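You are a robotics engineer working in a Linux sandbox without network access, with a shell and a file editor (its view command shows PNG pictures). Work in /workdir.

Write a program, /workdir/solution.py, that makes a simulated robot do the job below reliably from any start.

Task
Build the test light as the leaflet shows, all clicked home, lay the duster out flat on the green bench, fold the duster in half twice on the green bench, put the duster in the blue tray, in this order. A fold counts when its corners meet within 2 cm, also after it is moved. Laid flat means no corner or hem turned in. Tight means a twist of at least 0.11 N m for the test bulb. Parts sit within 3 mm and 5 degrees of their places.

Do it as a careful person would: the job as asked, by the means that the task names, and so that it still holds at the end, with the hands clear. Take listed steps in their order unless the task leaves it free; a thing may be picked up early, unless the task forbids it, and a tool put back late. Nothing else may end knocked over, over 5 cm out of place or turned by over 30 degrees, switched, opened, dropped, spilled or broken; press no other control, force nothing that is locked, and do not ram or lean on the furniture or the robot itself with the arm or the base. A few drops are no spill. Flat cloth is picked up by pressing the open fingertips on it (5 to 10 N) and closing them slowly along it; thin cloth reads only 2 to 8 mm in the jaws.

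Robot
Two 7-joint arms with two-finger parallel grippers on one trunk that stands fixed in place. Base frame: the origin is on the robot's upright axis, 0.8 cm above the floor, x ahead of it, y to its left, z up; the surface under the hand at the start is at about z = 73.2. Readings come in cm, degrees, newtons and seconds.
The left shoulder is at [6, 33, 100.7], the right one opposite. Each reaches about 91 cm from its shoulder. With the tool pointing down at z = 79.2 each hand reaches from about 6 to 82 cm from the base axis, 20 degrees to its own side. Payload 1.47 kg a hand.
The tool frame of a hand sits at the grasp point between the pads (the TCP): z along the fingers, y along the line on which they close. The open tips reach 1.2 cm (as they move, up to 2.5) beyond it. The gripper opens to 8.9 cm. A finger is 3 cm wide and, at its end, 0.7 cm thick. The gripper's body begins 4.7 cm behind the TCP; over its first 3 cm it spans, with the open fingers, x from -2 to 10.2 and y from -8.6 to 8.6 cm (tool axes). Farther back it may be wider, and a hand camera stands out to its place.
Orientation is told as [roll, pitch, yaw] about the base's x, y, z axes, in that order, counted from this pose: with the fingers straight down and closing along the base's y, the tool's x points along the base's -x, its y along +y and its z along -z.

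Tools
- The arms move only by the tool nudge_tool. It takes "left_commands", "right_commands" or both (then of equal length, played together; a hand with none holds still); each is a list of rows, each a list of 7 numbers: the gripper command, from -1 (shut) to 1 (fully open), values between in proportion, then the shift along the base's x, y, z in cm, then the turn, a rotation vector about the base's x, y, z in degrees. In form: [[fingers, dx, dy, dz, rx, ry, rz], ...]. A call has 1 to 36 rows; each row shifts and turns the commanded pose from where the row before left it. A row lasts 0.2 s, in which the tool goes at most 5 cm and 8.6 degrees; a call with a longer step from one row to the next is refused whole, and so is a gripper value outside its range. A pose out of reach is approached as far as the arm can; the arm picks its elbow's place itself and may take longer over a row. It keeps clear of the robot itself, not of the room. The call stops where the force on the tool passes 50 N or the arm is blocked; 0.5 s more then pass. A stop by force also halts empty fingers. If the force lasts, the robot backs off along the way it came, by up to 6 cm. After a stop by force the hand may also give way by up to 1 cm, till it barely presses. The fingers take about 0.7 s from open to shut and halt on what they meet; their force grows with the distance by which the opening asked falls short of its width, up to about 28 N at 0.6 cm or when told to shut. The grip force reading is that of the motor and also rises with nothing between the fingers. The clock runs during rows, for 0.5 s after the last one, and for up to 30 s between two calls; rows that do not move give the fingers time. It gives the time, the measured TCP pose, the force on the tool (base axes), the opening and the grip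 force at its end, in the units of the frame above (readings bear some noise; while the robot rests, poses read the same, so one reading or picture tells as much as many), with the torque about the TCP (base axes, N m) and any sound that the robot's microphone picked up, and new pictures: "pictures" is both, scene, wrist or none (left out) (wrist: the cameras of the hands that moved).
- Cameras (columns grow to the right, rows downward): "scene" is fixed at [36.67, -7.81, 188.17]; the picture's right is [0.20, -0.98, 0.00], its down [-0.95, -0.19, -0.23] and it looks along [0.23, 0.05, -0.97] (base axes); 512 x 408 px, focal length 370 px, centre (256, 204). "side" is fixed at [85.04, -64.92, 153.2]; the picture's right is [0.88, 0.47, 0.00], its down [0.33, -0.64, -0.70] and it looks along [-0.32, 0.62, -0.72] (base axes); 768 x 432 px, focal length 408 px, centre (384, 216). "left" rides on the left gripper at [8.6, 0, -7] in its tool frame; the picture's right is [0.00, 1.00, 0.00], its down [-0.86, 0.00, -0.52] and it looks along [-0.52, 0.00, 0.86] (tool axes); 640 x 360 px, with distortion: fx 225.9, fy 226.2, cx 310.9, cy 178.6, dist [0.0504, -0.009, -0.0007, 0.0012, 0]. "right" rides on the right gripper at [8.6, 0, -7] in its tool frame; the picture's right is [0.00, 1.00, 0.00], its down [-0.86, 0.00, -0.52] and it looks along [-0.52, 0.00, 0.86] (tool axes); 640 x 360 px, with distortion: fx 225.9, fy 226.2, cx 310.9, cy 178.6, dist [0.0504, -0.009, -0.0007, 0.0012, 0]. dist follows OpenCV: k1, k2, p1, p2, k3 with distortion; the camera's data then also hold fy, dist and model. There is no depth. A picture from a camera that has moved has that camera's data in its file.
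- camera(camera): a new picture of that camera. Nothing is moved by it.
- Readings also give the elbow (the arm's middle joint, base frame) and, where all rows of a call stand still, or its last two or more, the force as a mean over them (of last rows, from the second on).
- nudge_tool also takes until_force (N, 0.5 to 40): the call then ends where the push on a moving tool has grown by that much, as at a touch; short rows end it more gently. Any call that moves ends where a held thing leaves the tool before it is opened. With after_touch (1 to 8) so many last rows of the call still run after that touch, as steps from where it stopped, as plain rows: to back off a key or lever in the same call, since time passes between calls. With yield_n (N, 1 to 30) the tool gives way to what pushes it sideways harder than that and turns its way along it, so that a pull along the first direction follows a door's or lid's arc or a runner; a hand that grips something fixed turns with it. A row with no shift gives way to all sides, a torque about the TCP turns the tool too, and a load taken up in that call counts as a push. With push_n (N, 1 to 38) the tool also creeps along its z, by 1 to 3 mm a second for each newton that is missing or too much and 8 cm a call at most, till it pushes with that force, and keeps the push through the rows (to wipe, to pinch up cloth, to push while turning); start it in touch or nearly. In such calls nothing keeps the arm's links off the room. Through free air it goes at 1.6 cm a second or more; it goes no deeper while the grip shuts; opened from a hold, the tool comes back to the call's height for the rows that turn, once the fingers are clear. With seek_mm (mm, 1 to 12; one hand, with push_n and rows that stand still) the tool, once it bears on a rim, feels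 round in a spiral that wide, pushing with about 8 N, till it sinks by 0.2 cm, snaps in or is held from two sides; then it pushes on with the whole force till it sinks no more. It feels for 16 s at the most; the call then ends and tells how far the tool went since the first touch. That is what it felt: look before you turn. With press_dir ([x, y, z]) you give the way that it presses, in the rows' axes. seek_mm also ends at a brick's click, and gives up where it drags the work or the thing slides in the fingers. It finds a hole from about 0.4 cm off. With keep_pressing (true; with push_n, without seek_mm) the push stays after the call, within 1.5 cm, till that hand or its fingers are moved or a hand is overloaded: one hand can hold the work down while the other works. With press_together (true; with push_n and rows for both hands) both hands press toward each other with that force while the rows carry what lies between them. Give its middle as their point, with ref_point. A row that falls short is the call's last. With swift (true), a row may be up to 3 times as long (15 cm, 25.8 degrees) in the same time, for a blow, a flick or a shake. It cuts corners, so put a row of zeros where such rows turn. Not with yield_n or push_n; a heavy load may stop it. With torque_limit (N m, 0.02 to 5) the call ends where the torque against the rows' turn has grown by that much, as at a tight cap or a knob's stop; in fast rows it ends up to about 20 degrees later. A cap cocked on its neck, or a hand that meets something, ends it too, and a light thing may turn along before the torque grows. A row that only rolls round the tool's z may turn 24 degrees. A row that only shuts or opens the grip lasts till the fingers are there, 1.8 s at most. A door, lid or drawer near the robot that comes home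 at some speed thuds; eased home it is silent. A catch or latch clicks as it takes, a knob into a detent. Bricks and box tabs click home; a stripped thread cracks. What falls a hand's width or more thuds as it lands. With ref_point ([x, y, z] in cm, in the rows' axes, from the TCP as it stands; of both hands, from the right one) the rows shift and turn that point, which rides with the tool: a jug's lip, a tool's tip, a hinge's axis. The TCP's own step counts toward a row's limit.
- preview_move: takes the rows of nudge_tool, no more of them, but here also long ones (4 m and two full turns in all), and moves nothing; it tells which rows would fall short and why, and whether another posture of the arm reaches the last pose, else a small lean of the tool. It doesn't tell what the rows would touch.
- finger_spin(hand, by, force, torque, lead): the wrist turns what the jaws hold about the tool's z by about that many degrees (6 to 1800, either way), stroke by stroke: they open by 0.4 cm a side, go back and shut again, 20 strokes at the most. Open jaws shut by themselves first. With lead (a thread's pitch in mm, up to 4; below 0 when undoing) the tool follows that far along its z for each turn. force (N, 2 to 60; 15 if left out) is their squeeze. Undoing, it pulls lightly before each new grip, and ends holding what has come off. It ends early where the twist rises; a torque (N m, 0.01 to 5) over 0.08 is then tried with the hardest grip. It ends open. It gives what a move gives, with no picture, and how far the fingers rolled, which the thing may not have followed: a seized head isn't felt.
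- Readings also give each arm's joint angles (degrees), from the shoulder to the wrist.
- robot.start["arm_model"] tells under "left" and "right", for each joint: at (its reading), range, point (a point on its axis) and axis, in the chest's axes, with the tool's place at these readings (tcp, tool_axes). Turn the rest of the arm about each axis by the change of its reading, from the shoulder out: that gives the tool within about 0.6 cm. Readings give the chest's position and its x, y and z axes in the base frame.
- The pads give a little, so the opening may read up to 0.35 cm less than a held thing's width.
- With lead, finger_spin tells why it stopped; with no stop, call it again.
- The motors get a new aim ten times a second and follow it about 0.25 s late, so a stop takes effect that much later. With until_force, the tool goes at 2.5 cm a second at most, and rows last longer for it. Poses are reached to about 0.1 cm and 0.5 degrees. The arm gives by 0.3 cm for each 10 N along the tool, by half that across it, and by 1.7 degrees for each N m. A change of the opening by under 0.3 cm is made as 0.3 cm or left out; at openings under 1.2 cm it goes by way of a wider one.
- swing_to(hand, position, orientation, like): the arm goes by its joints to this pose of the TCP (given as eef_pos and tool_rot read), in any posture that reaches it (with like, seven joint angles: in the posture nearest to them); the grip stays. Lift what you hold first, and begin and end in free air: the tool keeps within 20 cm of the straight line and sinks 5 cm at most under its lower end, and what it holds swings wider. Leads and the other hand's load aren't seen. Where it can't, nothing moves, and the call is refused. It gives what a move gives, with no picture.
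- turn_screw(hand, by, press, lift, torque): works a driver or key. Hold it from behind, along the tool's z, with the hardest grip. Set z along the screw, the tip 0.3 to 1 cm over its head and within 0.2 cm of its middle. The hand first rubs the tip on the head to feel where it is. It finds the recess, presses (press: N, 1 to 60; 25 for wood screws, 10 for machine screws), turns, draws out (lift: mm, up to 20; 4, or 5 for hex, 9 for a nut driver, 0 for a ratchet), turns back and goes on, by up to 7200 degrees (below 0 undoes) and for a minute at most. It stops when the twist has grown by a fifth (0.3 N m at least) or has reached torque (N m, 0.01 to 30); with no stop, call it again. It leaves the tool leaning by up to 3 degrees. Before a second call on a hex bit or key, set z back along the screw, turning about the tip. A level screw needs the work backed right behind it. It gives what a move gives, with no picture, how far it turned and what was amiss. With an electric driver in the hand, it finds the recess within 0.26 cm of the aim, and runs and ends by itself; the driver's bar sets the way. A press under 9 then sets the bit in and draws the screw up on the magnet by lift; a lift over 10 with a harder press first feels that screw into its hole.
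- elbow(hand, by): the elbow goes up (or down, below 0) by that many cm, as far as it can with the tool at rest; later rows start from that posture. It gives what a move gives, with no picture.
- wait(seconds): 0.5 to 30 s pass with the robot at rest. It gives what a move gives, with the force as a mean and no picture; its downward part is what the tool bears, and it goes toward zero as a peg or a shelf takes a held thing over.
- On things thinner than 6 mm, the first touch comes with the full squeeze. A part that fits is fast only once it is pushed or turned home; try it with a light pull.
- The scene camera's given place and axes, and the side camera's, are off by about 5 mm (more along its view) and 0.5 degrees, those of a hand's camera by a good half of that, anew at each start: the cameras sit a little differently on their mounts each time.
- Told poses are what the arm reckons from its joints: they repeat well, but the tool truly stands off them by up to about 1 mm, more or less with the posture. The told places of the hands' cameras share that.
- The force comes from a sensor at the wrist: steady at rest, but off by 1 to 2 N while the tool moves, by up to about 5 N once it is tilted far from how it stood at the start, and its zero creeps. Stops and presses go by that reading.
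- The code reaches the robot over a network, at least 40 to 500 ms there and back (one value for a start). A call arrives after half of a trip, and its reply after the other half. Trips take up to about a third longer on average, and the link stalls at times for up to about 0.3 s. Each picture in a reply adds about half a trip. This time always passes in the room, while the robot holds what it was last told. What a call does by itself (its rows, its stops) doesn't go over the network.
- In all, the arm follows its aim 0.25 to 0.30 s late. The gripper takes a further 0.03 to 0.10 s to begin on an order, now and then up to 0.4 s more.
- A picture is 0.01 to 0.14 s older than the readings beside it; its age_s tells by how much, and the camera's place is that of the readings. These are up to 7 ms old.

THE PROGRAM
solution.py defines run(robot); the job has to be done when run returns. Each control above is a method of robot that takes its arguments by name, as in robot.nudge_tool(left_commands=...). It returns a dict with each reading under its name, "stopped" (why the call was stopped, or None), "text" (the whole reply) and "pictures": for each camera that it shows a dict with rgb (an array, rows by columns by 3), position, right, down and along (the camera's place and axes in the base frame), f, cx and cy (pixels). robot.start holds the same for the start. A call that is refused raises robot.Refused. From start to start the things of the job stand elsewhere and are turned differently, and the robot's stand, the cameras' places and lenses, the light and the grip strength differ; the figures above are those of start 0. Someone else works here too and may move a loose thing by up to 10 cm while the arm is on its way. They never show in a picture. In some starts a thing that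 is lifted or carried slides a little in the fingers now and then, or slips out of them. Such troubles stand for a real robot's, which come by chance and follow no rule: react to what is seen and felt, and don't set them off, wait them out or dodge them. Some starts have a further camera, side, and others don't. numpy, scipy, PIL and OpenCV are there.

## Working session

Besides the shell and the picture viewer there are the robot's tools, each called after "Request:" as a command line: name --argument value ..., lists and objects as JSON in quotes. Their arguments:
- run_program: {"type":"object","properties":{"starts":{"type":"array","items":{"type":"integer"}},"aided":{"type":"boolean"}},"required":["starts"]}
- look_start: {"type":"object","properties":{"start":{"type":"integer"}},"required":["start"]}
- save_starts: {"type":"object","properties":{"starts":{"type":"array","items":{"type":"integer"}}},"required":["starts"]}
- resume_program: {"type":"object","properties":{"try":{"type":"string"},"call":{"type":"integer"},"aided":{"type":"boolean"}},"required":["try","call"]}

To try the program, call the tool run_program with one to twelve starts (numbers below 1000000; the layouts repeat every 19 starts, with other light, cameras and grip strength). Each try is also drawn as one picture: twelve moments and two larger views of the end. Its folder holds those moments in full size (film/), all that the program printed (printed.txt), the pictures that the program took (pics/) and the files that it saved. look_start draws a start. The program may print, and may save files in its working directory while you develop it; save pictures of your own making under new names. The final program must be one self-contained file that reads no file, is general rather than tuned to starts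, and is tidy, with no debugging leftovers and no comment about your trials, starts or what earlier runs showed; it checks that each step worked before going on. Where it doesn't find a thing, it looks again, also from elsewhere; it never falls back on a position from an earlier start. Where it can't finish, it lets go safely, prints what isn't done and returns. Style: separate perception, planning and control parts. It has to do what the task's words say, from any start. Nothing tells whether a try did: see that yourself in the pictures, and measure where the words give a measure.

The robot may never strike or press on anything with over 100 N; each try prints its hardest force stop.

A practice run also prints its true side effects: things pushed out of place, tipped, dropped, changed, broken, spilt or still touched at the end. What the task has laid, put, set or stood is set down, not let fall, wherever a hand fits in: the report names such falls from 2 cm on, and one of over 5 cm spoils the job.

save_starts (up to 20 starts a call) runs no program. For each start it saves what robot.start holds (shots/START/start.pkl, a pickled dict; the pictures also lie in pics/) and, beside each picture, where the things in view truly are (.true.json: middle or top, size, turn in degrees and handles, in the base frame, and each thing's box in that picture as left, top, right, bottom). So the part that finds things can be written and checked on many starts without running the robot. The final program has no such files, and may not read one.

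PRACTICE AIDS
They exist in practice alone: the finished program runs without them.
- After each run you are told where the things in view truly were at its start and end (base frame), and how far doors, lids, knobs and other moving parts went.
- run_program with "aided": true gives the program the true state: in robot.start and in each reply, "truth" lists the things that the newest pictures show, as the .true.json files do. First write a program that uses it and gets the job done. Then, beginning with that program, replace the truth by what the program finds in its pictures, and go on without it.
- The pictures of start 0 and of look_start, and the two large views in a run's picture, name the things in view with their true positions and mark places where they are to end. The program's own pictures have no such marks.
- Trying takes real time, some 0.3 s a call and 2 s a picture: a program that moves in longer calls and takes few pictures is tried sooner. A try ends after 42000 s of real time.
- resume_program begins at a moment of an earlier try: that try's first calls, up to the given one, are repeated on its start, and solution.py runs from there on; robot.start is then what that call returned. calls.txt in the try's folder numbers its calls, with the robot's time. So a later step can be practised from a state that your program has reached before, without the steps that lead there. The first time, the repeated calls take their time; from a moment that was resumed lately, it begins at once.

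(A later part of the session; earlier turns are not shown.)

```bash
cd /workdir && wc -l src/*.py && cat src/60_hand.py src/70_cell.py
```

```text
   119 src/00_head.py
   178 src/10_models.py
   124 src/20_view.py
    65 src/24_board.py
    90 src/26_parts.py
    99 src/28_bench.py
    80 src/30_cloth.py
    62 src/40_arm.py
   166 src/45_space.py
   219 src/50_grasp.py
   267 src/55_fold.py
   284 src/60_hand.py
    97 src/70_cell.py
   268 src/75_build.py
   206 src/80_duster.py
    26 src/90_run.py
  2350 total
# ======================================================================================
# Control
# ======================================================================================


class Link:
    """The connection to the robot; it keeps the newest readings and the sounds of catches."""

    def __init__(self, robot):
        self.robot, self.reading, self.sounds = robot, robot.start, []

    def call(self, name, **arguments):
        try:
            reply = getattr(self.robot, name)(**arguments)
        except self.robot.Refused as refusal:
            raise Refusal(f"{name} was refused: {refusal}") from None
        if "left_eef_pos" in reply:
            self.reading = reply
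        heard = " ".join(line for line in reply["text"].splitlines() if line.startswith("heard"))
        self.sounds += re.findall("snap|pop", heard.replace("click", "snap"))
        return reply


class Team:
    """One hand, or both in step. Stations and rows are lists with an entry for each hand."""

    def __init__(self, *hands):
        self.hands, self.link = hands, hands[0].link

    @property
    def poses(self):
        return np.array([hand.pose for hand in self.hands])

    def play(self, rows, push=0, **options):
        """Plays the rows, pressing down with that push, and tells why they were stopped, if they were."""
        if push:
            options.update(push_n=push, press_dir=[0, 0, -1])
        for first in range(0, len(rows), 36):
            commands = {f"{hand.side}_commands": list(own) for hand, own in zip(self.hands, zip(*rows[first:first + 36]))}
            stop = self.link.call("nudge_tool", **commands, **options)["stopped"]
            for hand in self.hands if stop or push else ():
                hand.commanded = None
                if re.search(f"{hand.side} hand.*(blocked|force on the tool passed)", stop or ""):
                    hand.setbacks.append(hand.pose)
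            if stop:
                return stop
        return ""

    def leg(self, start, end, step, least=1):
        """The stations on the way from one to the next."""
        count = max(len(hand.way(*ends, step, least)) for hand, *ends in zip(self.hands, start, end))
        return list(zip(*(hand.way(*ends, step, count) for hand, *ends in zip(self.hands, start, end))))

    def follow(self, path, openings, **options):
        """Plays a row, with its opening, from each station of the path to the next."""
        for hand, end in zip(self.hands, path[-1]):
            hand.commanded = hand.frame @ end
        return self.play([[hand.row(*ends, opening) for hand, *ends in zip(self.hands, start, end)]
                          for start, end, opening in zip(path, path[1:], openings)], **options)

    def move(self, *stations, opening=None, step=4.5, **options):
        """Sets the opening, then moves straight through the stations. An unasked stop is a mishap.

        The move goes on if a held thing seems to be lost, since that is also felt when the fingertips leave a surface.
        """
        for _ in range(4):
            path = [[hand.aim for hand in self.hands]] * (1 + any(opening not in (None, hand.asked) for hand in self.hands))
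            for station in stations:
                path += self.leg(path[-1], station, step)
            stop = self.follow(path, [opening] * len(path), **options)
            if "left the tool" not in stop:
                break
            misses = length((path - self.poses)[..., :3, 3]).sum(1)
            stations = path[np.argmin(misses[:-1]) + 1:]
        if stop and not ("until_force" in options and "asked" in stop):
            raise Mishap(stop)
        return stop

    def glide(self, stations, openings, step):
        """Moves straight through the stations, while the fingers pass smoothly through an opening for each."""
        path, widths = [[hand.aim for hand in self.hands]], [self.hands[0].asked]
        for station, opening in zip(stations, openings):
            leg = self.leg(path[-1], station, step, max(abs(opening - widths[-1]) / 1.3, 1))
            path, widths = path + leg, widths + list(np.linspace(widths[-1], opening, len(leg) + 1)[1:])
        stop = self.follow(path, widths[1:])
        if stop or length((self.poses - path[-1])[:, :3, 3]).max() > 1:
            raise Mishap(stop or "the arm falls short")

    def slide(self, stations):
        """Comes down to the first station, and slides through the others under a light push."""
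        self.move(stations[0], step=2.5)
        force_error = np.clip(max(hand.read("wrist_force")[2] for hand in self.hands), 0, 5)
        path = [stations[0]] * 6 + [poses for start, end in zip(stations, stations[1:]) for poses in self.leg(start, end, 2)]
        self.follow(path, [None] * len(path), push=4.5 + force_error)

    def fingers(self, *openings, **options):
        """Drives the fingers through the openings, a row each."""
        return self.play([[hand.row(np.eye(4), np.eye(4), opening) for hand in self.hands] for opening in openings], **options)


class Hand:
    """Moves one hand and takes pictures with its camera, all in the work frame."""

    def __init__(self, link, side):
        self.link, self.side = link, side
        self.arm = Arm(link.robot.start, side)
        self.frame = np.eye(4)
        self.asked = FULL_OPENING
        self.told_mount = inverse(self.pose) @ View.told_pose(link.robot.start["pictures"][side])
        self.mount = self.told_mount
        self.commanded, self.is_calibrated, self.setbacks = None, False, []
        self.force_zero = self.torque_zero = np.zeros(3)

    def read(self, name):
        return np.array(self.link.reading[f"{self.side}_{name}"])

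    @property
    def pose(self):
        rotation = Rotation.from_euler("xyz", self.read("tool_rot"), degrees=True).as_matrix() @ TOOL_DOWN
        return inverse(self.frame) @ pose_of(self.read("eef_pos"), rotation)

    @property
    def aim(self):
        """The pose that the next row starts from."""
        if self.commanded is not None and length(self.commanded[:3, 3] - self.read("eef_pos")) < 0.25:
            return inverse(self.frame) @ self.commanded
        return self.pose

    @property
    def opening(self):
        return float(self.read("gripper_width"))

    @property
    def shoulder(self):
        return apply(inverse(self.frame), self.arm.shoulder)

    @property
    def stands(self):
        """Points on this arm's foot, and on the other arm's foot and shoulder."""
        return apply(inverse(self.frame), np.concatenate([STAND + self.arm.shoulder, OTHER_ARM + self.arm.shoulder * (1, -1, 1)]))

    def outward(self, point):
        return bearing(np.asarray(point)[..., :2] - self.shoulder[:2])

    def way(self, start, end, step, least=1):
        """Poses from start to end, turning the wrist the way round that keeps it off its stops."""
        ends = []
        for pose in (start, end):
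            (azimuth, lean), middle = azimuth_and_lean(pose), self.outward(pose[:3, 3])
            ends.append(np.r_[pose[:3, 3], middle + wrap(azimuth - middle), lean])
        change = ends[1] - ends[0]
        count = int(np.ceil(max(least, length(change[:3]) / step, (abs(change[3]) + length(change[4:])) / 8.4)))
        return [pose_of(s[:3], attitude(s[3], s[4:])) for s in np.linspace(*ends, count + 1)[1:]]

    def row(self, start, end, opening=None):
        """One row of a move, in the robot's axes."""
        if opening is not None:
            self.asked = opening
        shift = self.frame[:3, :3] @ (end[:3, 3] - start[:3, 3])
        twist = self.frame[:3, :3] @ turn_vector(end[:3, :3] @ start[:3, :3].T)
        return [float(v) for v in (np.clip(2 * self.asked / FULL_OPENING - 1, -1, 1), *shift, *twist)]

    def move(self, *stations, **options):
        return Team(self).move(*([station] for station in stations), **options)

    def fingers(self, *openings, **options):
        return Team(self).fingers(*openings, **options)

    def nudge(self, shift=(0, 0, 0), twist=(0, 0, 0), count=1, **options):
        """Shifts and turns the commanded pose by so much in all, in `count` rows."""
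        step = pose_of(np.divide(shift, count), turn(np.divide(twist, count)))
        if self.commanded is not None:
            before = inverse(self.frame) @ self.commanded
            self.commanded = self.frame @ pose_of(before[:3, 3] + shift, turn(twist) @ before[:3, :3])
        return Team(self).play([[self.row(np.eye(4), step)]] * count, **options)

    def swing(self, pose, posture):
        """Goes to the pose by the joints."""
        target, self.commanded = self.frame @ pose, None
        angles = Rotation.from_matrix(target[:3, :3] @ TOOL_DOWN).as_euler("xyz", degrees=True)
        reply = self.link.call("swing_to", hand=self.side, position=target[:3, 3].tolist(),
                               orientation=angles.tolist(), like=posture.tolist())
        if reply["stopped"]:
            raise Mishap(reply["stopped"])
        self.commanded = target

    @contextmanager
    def venturing(self, pose, mishaps=Mishap):
        """Notes the pose as a setback if it ends in such a mishap, so that later plans try something else."""
        try:
            yield
        except mishaps:
            self.setbacks.append(pose)
            raise

    def travel(self, space, goal, opening=None, load=None):
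        """Goes to the goal by a way that is clear of the obstacles, and arrives with that opening."""
        with self.venturing(goal, (NoWay, Refusal)):
            try:
                self.follow(space, space.route(self, goal, opening or self.opening, load, direct=True), load)
            except Refusal:
                self.follow(space, space.route(self, goal, opening or self.opening, load, direct=False), load)
        if not np.allclose(self.aim, goal) or opening not in (None, self.asked):
            self.move(goal, opening=opening, step=2.5)

    def follow(self, space, stops, load):
        """Goes up to the first stop and swings on to the others, or goes there straight if the swing is refused."""
        if not np.allclose(stops[0][0], self.aim):
            self.move(stops[0][0], step=3)
        for pose, posture in stops[1:]:
            try:
                self.swing(pose, posture)
            except Refusal:
                straight = self.arm.follow(self.read("joint angles"), self.frame @ np.array(self.way(self.aim, pose, 2)))
                if not space.passable(self, straight, self.opening, 1.2, load):
                    raise
                self.move(pose)
                if length((self.pose - pose)[:3, 3]) > 1:
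                    raise

    def raise_elbow(self):
        """Brings the arm back to its usual posture if it has drifted from it."""
        if abs(self.read("joint angles")[2]) > 15:
            self.link.call("elbow", hand=self.side, by=10)

    def rest(self):
        """Lets the arm settle in free air, and takes the force felt there as zero."""
        self.link.call("wait", seconds=0.5)
        self.force_zero, self.torque_zero = self.read("wrist_force"), self.read("ft_torque")

    @property
    def force(self):
        return (self.read("wrist_force") - self.force_zero) @ self.frame[:3, :3]

    @property
    def twist(self):
        """The torque that resists a clockwise turn."""
        return (self.read("ft_torque") - self.torque_zero)[2]

    def touch(self, pose, beyond, doubt=np.inf, force=3.0, step=0.2):
        """Goes down slowly to the pose and a little beyond, and tells how far above the pose something was touched.

        The force reading wavers in motion, so a touch more than `doubt` above the pose counts only if it repeats.
        """
        before = np.inf
        while True:
            self.move(raised(pose, -beyond), step=step, until_force=force)
            height = self.pose[2, 3] - pose[2, 3]
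            if height < doubt or height > before - 0.1:
                return height
            before = height

    def bear(self, force, until=lambda: False):
        """Pushes straight down with that force, in steps that allow for the arm's give."""
        for _ in range(12):
            felt = self.force
            if until() or abs(force - felt[2]) < 2 and length(felt[:2]) < 2.5:
                return
            arm = self.pose[:3, 3] - self.shoulder
            give = (length(arm[:2]) * UP - arm[2] * unit(arm * [1, 1, 0])) * length(arm[:2]) / ARM_STIFFNESS
            change = np.clip(force - felt[2], -18, 9 if felt[2] < 16 else 4)
            self.nudge(at_height(felt / 30, 0) - give * change, count=3)

    def let_go(self):
        """Sets down whatever the hand may hold, opens it a little and lifts it clear."""
        if self.asked == 0 and self.opening > 0.12:
            with suppress(Mishap):
                self.rest()
                self.touch(raised(self.pose, -self.pose[2, 3]), 0, doubt=0, step=0.5)
            self.fingers(*[self.opening + 1.3] * 2)
        if self.pose[2, 3] < 13:
            with suppress(Mishap):
                self.move(raised(self.pose, 3), step=1)

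    def camera_model(self):
        """The hand's camera in the tool frame, with the fingers open."""
        return View(self.link.robot.start["pictures"][self.side], self.mount, np.eye(4), FULL_OPENING)

    def view(self):
        picture = self.link.call("camera", camera=self.side)["pictures"][self.side]
        tool = inverse(self.frame) @ View.told_pose(picture) @ inverse(self.told_mount)
        return View(picture, tool @ self.mount, tool, self.opening)


class Workcell:
    """Both hands at the bench, with what they have seen of it. One hand works while the other is parked."""

    def __init__(self, link):
        self.link = link
        self.left, self.right = self.hands = Hand(link, "left"), Hand(link, "right")
        self.scene, self.parked = None, []

    def other(self, hand):
        return self.right if hand is self.left else self.left

    def rounds(self, count):
        """Counts the rounds of a step, as long as there is time for the job."""
        for number in range(count):
            if self.link.reading["clock"] > TIME_LIMIT:
                raise Failure("the job takes too long")
            yield number

    def find_bench(self):
        """Finds the board, which sets the work frame: first roughly, then closely with each hand."""
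        for shift in ((0, 0, 0), (-6, 0, 4), (14, 0, 0)):
            for hand in self.hands if any(shift) else ():
                hand.move(shifted(hand.aim, shift))
            picture = self.link.call("camera", camera="scene")["pictures"]["scene"]
            views = [hand.view() for hand in self.hands] + [View(picture, View.told_pose(picture))]
            frame, share = find_board(views, (15, -65), (100, 65), USUAL_BENCH_HEIGHT + np.arange(-3, 4), range(-45, 46, 3), 0.5)
            if share > 0.45:
                break
        else:
            raise Failure("the test light's board is nowhere to be seen")
        self.left.frame = self.right.frame = frame
        for hand in (self.right, self.left):
            self.scene = Scene([view.placed_in(self.right.frame) for view in views])
            self.park(hand)
            self.use(hand)

    def park(self, hand):
        if hand not in self.parked:
            space = self.scene.space()
            hand.travel(space, space.parking(hand))
            self.parked.append(hand)

    def use(self, hand):
        """Gets the other hand out of the way and this one ready."""
        self.park(self.other(hand))
        self.parked = [self.other(hand)]
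        for attempt in range(3):
            if not hand.is_calibrated:
                try:
                    self.calibrate(hand, attempt)
                except Mishap as mishap:
                    print(f"Finding the board with the {hand.side} hand: {mishap}")
        if not hand.is_calibrated:
            raise Failure("the board can't be measured")
        return hand

    def look(self, hand, points, distance, direction=UP, roll=None):
        """A view of the points through the hand's camera."""
        space = self.scene.space(more=[hand.stands])
        for roll in (roll, 0, 80, -80):
            with suppress(NoWay):
                hand.travel(space, space.viewpoint(hand, points, distance, direction, roll), FULL_OPENING)
                hand.rest()
                return hand.view()
        raise Mishap("there is no clear way for the hand's camera")

    def calibrate(self, hand, attempt):
        """Measures the board's place for this hand, and its camera's mount, from two far and five near views."""
        top, outward = BOARD[1::2], hand.outward((0, 0)) + 50 * attempt
        views = [self.look(hand, top * [2, 1.5, 1], 29, roll=-40 + 30 * attempt)]
        board, share = find_board(views, (-22, -28), (22, 28), np.arange(-3.5, 4, 0.5), range(-8, 9), 0.25)
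        if share < 0.35:
            raise Mishap("the board isn't where it seemed to be")
        hand.frame, views = hand.frame @ board, [views[0].placed_in(board)]
        for distance, roll, side, slant in ((28, 40, 180, 0.35), (17, 110, 90, 0.5), (17, 55, 180, 0.5), (17, 0, 0, 0),
                                            (17, -55, -90, 0.5), (17, -110, 180, 0.5)):
            views.append(self.look(hand, top, distance, at_height(heading(outward + side) * slant, 1), roll))
        board, hand.mount = calibrate(views, hand.told_mount)
        hand.frame, hand.is_calibrated = hand.frame @ board, True
        if not self.other(hand).is_calibrated:
            self.other(hand).frame = hand.frame

    def survey(self, hand, wide=False):
        """Looks the bench over for the loose parts and the clutter."""
        xs, ys = ((-13, 3, 18), (-26, -4, 18, 38)) if wide else ((-11, 12), (-9, 15))
        patches = [slab(20, 30, 0, 1) + (x, y, 0) for row, x in enumerate(xs) for y in ys[::1 - 2 * (row % 2)]]
        views = []
        for patch in patches:
            try:
                views.append(self.look(hand, patch, 27))
            except Mishap as mishap:
                print(f"Looking the bench over: {mishap}")
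        if not views:
            raise Mishap("the bench can't be looked over")
        self.scene.update(views, (-30, ys[0] - 17), (xs[-1] + 12, ys[-1] + 17))
```

```bash
cd /workdir && cat src/45_space.py src/90_run.py && cat dg.sh build.sh
```

```text
class Space:
    """The obstacles on the bench and the wall beside it, and ways for a hand among them."""

    def __init__(self, points, wall):
        self.points, self.wall, self.straight_wrist_cost = points.astype(np.float32), wall, 0
        self.tree = cKDTree(points)

    def clearance(self, poses, opening, load=None):
        """Distance of the gripper and its load (points in the tool frame) from the obstacles, up to 3 cm."""
        boxes = gripper_boxes(opening).astype(np.float32)
        middles, halves = boxes.mean(1)[:, None], np.diff(boxes, axis=1) / 2
        bulk = np.concatenate([box(*corners) * [1, side, 1] for corners in boxes[2:] for side in (1, -1)])
        gaps = []
        for pose in poses:
            outline = apply(pose, bulk)
            gap = min(3.0, 3 * outline[:, 2].min(), self.wall - 1 - outline[:, 1].max())
            local = (self.points - pose[:3, 3].astype(np.float32)) @ pose[:3, :3].astype(np.float32)
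            local[:, 1] = np.abs(local[:, 1])
            local = local[(local[:, 2] < 5.5) & (local[:, 1] < 11.5) & (np.abs(local[:, 0] - 3) < 12)]
            beyond = np.abs(local - middles) - halves
            gap = (length(np.maximum(beyond, 0)) + np.minimum(beyond.max(-1), 0)).min(initial=gap)
            if load is not None:
                carried = apply(pose, load)
                gap = min(gap, carried[:, 2].min(), self.tree.query(carried, distance_upper_bound=3)[0].min())
            gaps.append(gap)
        return np.array(gaps)

    def elbow_room(self, hand, joints):
        """How far the arm's middle joints keep from the wall."""
        return self.wall - apply(inverse(hand.frame), hand.arm.chain(joints)[1][:, 2:6])[..., 1].max(1)

    def strain(self, hand, poses):
        """A cost for holding each pose: it grows near the arm's limits and its setbacks, and is infinite beyond them.

        To get through a straight wrist, an arm throws its elbow out to the side that the fingers point away from.
        """
        poses = np.asarray(poses)
        joints, reached = hand.arm.solve(hand.frame @ poses)
        spare = np.minimum(joints - hand.arm.low, hand.arm.high - joints)
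        spare[:, 3] = np.minimum(joints[:, 3] - 33, 183 - joints[:, 3])
        room = self.elbow_room(hand, joints)
        cost = np.sum(np.maximum(30 - spare, 0) ** 2, 1) / 300 + 8 * (room < 12.5) * (13.5 - room)
        leftward = np.sum(heading(hand.outward(poses[:, :3, 3]) + 90) * poses[:, :2, 2], 1)
        is_wall_in_reach = (leftward < 0.02) & (self.wall - hand.shoulder[1] < 45)
        cost += self.straight_wrist_cost * (joints[:, 5] < 4) * np.where(is_wall_in_reach, 8, 1)
        grief = sum(np.exp(-length(poses[:, :3, 3] - setback[:3, 3]) ** 2 / 30 - 4 * np.sum((poses - setback)[:, :3, :3] ** 2, (1, 2)))
                    for setback in hand.setbacks)
        return np.where(reached & (spare[:, 3] > 5) & (room > 11) & (grief < 1.5), cost + 4 * grief, np.inf)

    def cheapest(self, options, costs, opening, margin, roomy, lowest):
        """Index and cost of the cheapest option (a list of poses) that is clear of everything; a narrow gap costs more."""
        choice = None
        for index in np.argsort(costs):
            if costs[index] < lowest:
                gap = self.clearance(options[index], opening).min()
                cost = costs[index] + 3 * max(roomy - gap, 0)
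                if gap >= margin and cost < lowest:
                    choice, lowest = index, cost
        return choice, lowest

    def best(self, hand, options, costs, opening, margin, roomy=1.0, lowest=np.inf):
        """Index and cost of the cheapest option that the hand reaches clear of everything."""
        options, costs = np.asarray(options), np.asarray(costs, float)
        order, choice = np.argsort(costs), None
        for first in range(0, len(order), 40):
            batch = order[first:first + 40]
            batch = batch[costs[batch] < lowest]
            if not len(batch):
                break
            strains = self.strain(hand, options[batch].reshape(-1, 4, 4)).reshape(len(batch), -1).max(1)
            index, lowest = self.cheapest(options[batch], costs[batch] + strains, opening, margin, roomy, lowest)
            choice = choice if index is None else batch[index]
        return choice, lowest

    def passable(self, hand, postures, opening, margin, load=None):
        """Whether the hand keeps clear of the obstacles, and the elbow of the wall, in all the postures."""
        if postures is None:
            return False
        room, poses = self.elbow_room(hand, postures), inverse(hand.frame) @ hand.arm.chain(postures)[0]
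        return room.min() > min(12, room[0] - 0.3) and self.clearance(poses, opening, load).min() >= margin

    def ways_up(self, hand, pose, joints, opening, load):
        """Poses in free air that the hand gets to from `pose` in a straight line, each with its usual posture."""
        margin = min(1.0, self.clearance([pose], opening, load)[0] - 0.25)
        inward, ways = at_height(-heading(hand.outward(pose[:3, 3])), 0), []
        slants = [0 * inward, 0.3 * inward, -0.3 * inward, (0, -0.4, 0), 0.8 * inward]
        for rise in [0] + [level - pose[2, 3] for level in (9, 12, 15, 19, 23, 28) if level > pose[2, 3] + 1]:
            tops = np.array([shifted(pose, rise * (UP + slant)) for slant in slants])
            for top in tops[self.clearance(tops, opening, load) > 2]:
                postures = hand.arm.follow(joints, hand.frame @ np.array(hand.way(pose, top, 1.5)))
                if self.passable(hand, postures, opening, margin, load):
                    ways.append((top, postures[-1]))
                    break
        return ways

    def can_swing(self, hand, start, end, load):
        """Whether the way by the joints is clear between two stops, each a pose with its posture."""
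        count = int(np.abs(start[1] - end[1]).max() / 7 + length((start[0] - end[0])[:3, 3]) / 3) + 2
        return self.passable(hand, np.linspace(start[1], end[1], count), hand.opening, 2, load)

    def detours(self, hand, goal):
        """Stops in the free air nearer to the shoulder, halfway round to the goal."""
        outwards = np.array([hand.outward(pose[:3, 3]) for pose in (hand.aim, goal)])
        roll = wrap([azimuth_and_lean(pose)[0] for pose in (hand.aim, goal)] - outwards).mean()
        poses = np.array([pose_of(at_height(hand.shoulder[:2] + heading(outward) * reach, 22), attitude(outward + roll))
                          for reach in (48, 40) for outward in (outwards.mean(), *outwards)])
        return [(pose, posture) for pose, posture, reached in zip(poses, *hand.arm.solve(hand.frame @ poses)) if reached]

    def route(self, hand, goal, opening, load, direct):
        """The stops of the lowest clear way to the goal: straight up to the first, swings to the others, and down."""
        usual, final = hand.arm.solve(hand.frame @ np.array([hand.aim, goal]))[0]
        ups = (self.ways_up(hand, hand.aim, hand.read("joint angles"), hand.opening, load)
               or self.ways_up(hand, hand.aim, usual, hand.opening, load))
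        downs = self.ways_up(hand, goal, final, opening, load)
        for stops in sorted(itertools.product(ups, downs), key=lambda stops: sum(pose[2, 3] for pose, _ in stops)):
            if direct and self.can_swing(hand, *stops, load):
                return stops
        for detour in self.detours(hand, goal):
            up, down = (next((end for end in ends if self.can_swing(hand, end, detour, load)), None) for ends in (ups, downs))
            if up and down:
                return up, detour, down
        raise NoWay("there is no clear way for the hand")

    def parking(self, hand):
        """A pose in which the hand is out of the other one's way."""
        poses = np.array([pose_of(at_height(hand.shoulder[:2] + heading(angle) * reach, 25), attitude(angle))
                          for angle in range(-45, 46, 5) for reach in (38, 45)])
        costs = np.abs(poses[:, 1, 3] - (50 if hand.side == "left" else -42)) / 5 + np.maximum(poses[:, 0, 3] + 12, 0) / 8
        choice, _ = self.best(hand, poses[:, None], costs, FULL_OPENING, 2.5)
        if choice is None:
            raise Mishap("there is no room to park the hand")
        return poses[choice]

    def hides(self, eyes, target):
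        """Whether an obstacle stands between each eye and the target."""
        lines = target + unit(eyes - target)[:, None] * np.arange(1.5, 14, 0.5)[:, None]
        return self.tree.query(lines, distance_upper_bound=1)[0].min(1) < 0.9

    def viewpoint(self, hand, points, distance, direction=UP, roll=None):
        """A tool pose from which the camera sees the points, from about that distance and direction."""
        target = np.mean(points, 0)
        outward, camera = hand.outward(target), hand.camera_model()
        unhidden = cv2.erode(camera.unhidden, np.ones((15, 15), np.uint8))
        sights = unit([(x, y, 1) for x in (0, -0.4, 0.4) for y in (-0.2, -0.42, 0.03)]) @ hand.mount[:3, :3].T
        present = wrap(azimuth_and_lean(hand.aim)[0] - outward)
        poses, costs = [], []
        for azimuth in range(-140, 141, 20):
            side, away = heading(outward + azimuth), heading(outward)
            turning = abs(azimuth - present) / 150 if roll is None else abs(azimuth - roll) / 25
            for lean, sight, far in itertools.product((0 * side, 18 * side, 35 * side, -15 * side, 20 * away, 38 * away),
                                                      sights, (1, 1.25)):
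                rotation = attitude(outward + azimuth, lean)
                ray = rotation @ sight
                poses.append(pose_of(target - ray * distance * far - rotation @ hand.mount[:3, 3], rotation))
                costs.append(turning + length(lean) / 70 + 12 * length(ray + unit(direction)) ** 2 + 5 * (far - 1)
                             + abs(sight[1]))
        poses, costs = np.array(poses), np.array(costs)
        seen = camera.sample(unhidden, (np.asarray(points) - poses[:, None, :3, 3]) @ poses[:, :3, :3]).mean(1)
        costs += 3 * self.hides((poses @ hand.mount)[:, :3, 3], target) + 40 * (1 - seen)
        costs[poses[:, 2, 3] < 6] = np.inf
        choice, _ = self.best(hand, poses[:, None], costs, FULL_OPENING, 1.5)
        if choice is None:
            raise Mishap("the hand's camera can't be brought there")
        return poses[choice]


def do_job(cell, to_do):
    """Works through the job and strikes each finished step off the list."""
    cell.find_bench()
    builder = Builder(cell)
    for part in KIT:
        builder.fit(part)
        to_do.pop(0)
    builder.check_catches()
    Folder(cell).finish()
    to_do.pop(0)
    builder.check_catches()


def run(robot):
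    cell = Workcell(Link(robot))
    to_do = [f"fit the {part.name}" for part in KIT] + ["lay the duster flat, fold it twice and put it in the tray", "check the catches"]
    try:
        do_job(cell, to_do)
    except (Failure, Mishap) as trouble:
        print(f"Stopped because {trouble}. Not done: {'; '.join(to_do)}.")
    for hand in cell.hands if cell.scene else ():
        try:
            hand.let_go()
            cell.park(hand)
        except Mishap as mishap:
            print(f"The {hand.side} hand isn't parked: {mishap}.")
#!/bin/bash
# one line per run: cloth digest
for d in /workdir/runs/$1*; do echo -n "$(basename $d | sed 's/.*start//')($(( $(basename $d | sed 's/.*start//') % 19 ))) $(grep -c STATE $d/log.txt)p $(grep STATE $d/log.txt | tail -1 | awk '{print $NF}') $(grep -c ' f0 ' $d/log.txt)f0: "; sed -n '/ folder /,$p' $d/log.txt | grep -E " look .* f[12] | scoop |PRINT|EXC|STOPPED|heard" | awk '{ if ($2=="look") printf "%s=%s%s|", $5,$6,($8=="0"?"!":""); else if ($2=="scoop") printf "[%s%s]|",$5,($6~/^y/?"":" "$6); else { $1=""; printf "{%s}|", substr($0,2,70)} }' | sed 's/PRINT //g; s/The duster: //g; s/; looking again.//g' | tr '|' '\n' | uniq | tr '\n' ' ' | cut -c1-${2:-420}; echo; done
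#!/bin/bash
cd /workdir
if [ $# -eq 0 ]; then cat src/*.py > solution.py; else cat src/*.py dev/hooks.py "$@" > solution.py; fi
cat src/*.py dev/hooks.py > dev/lib.py
python -m py_compile solution.py
```

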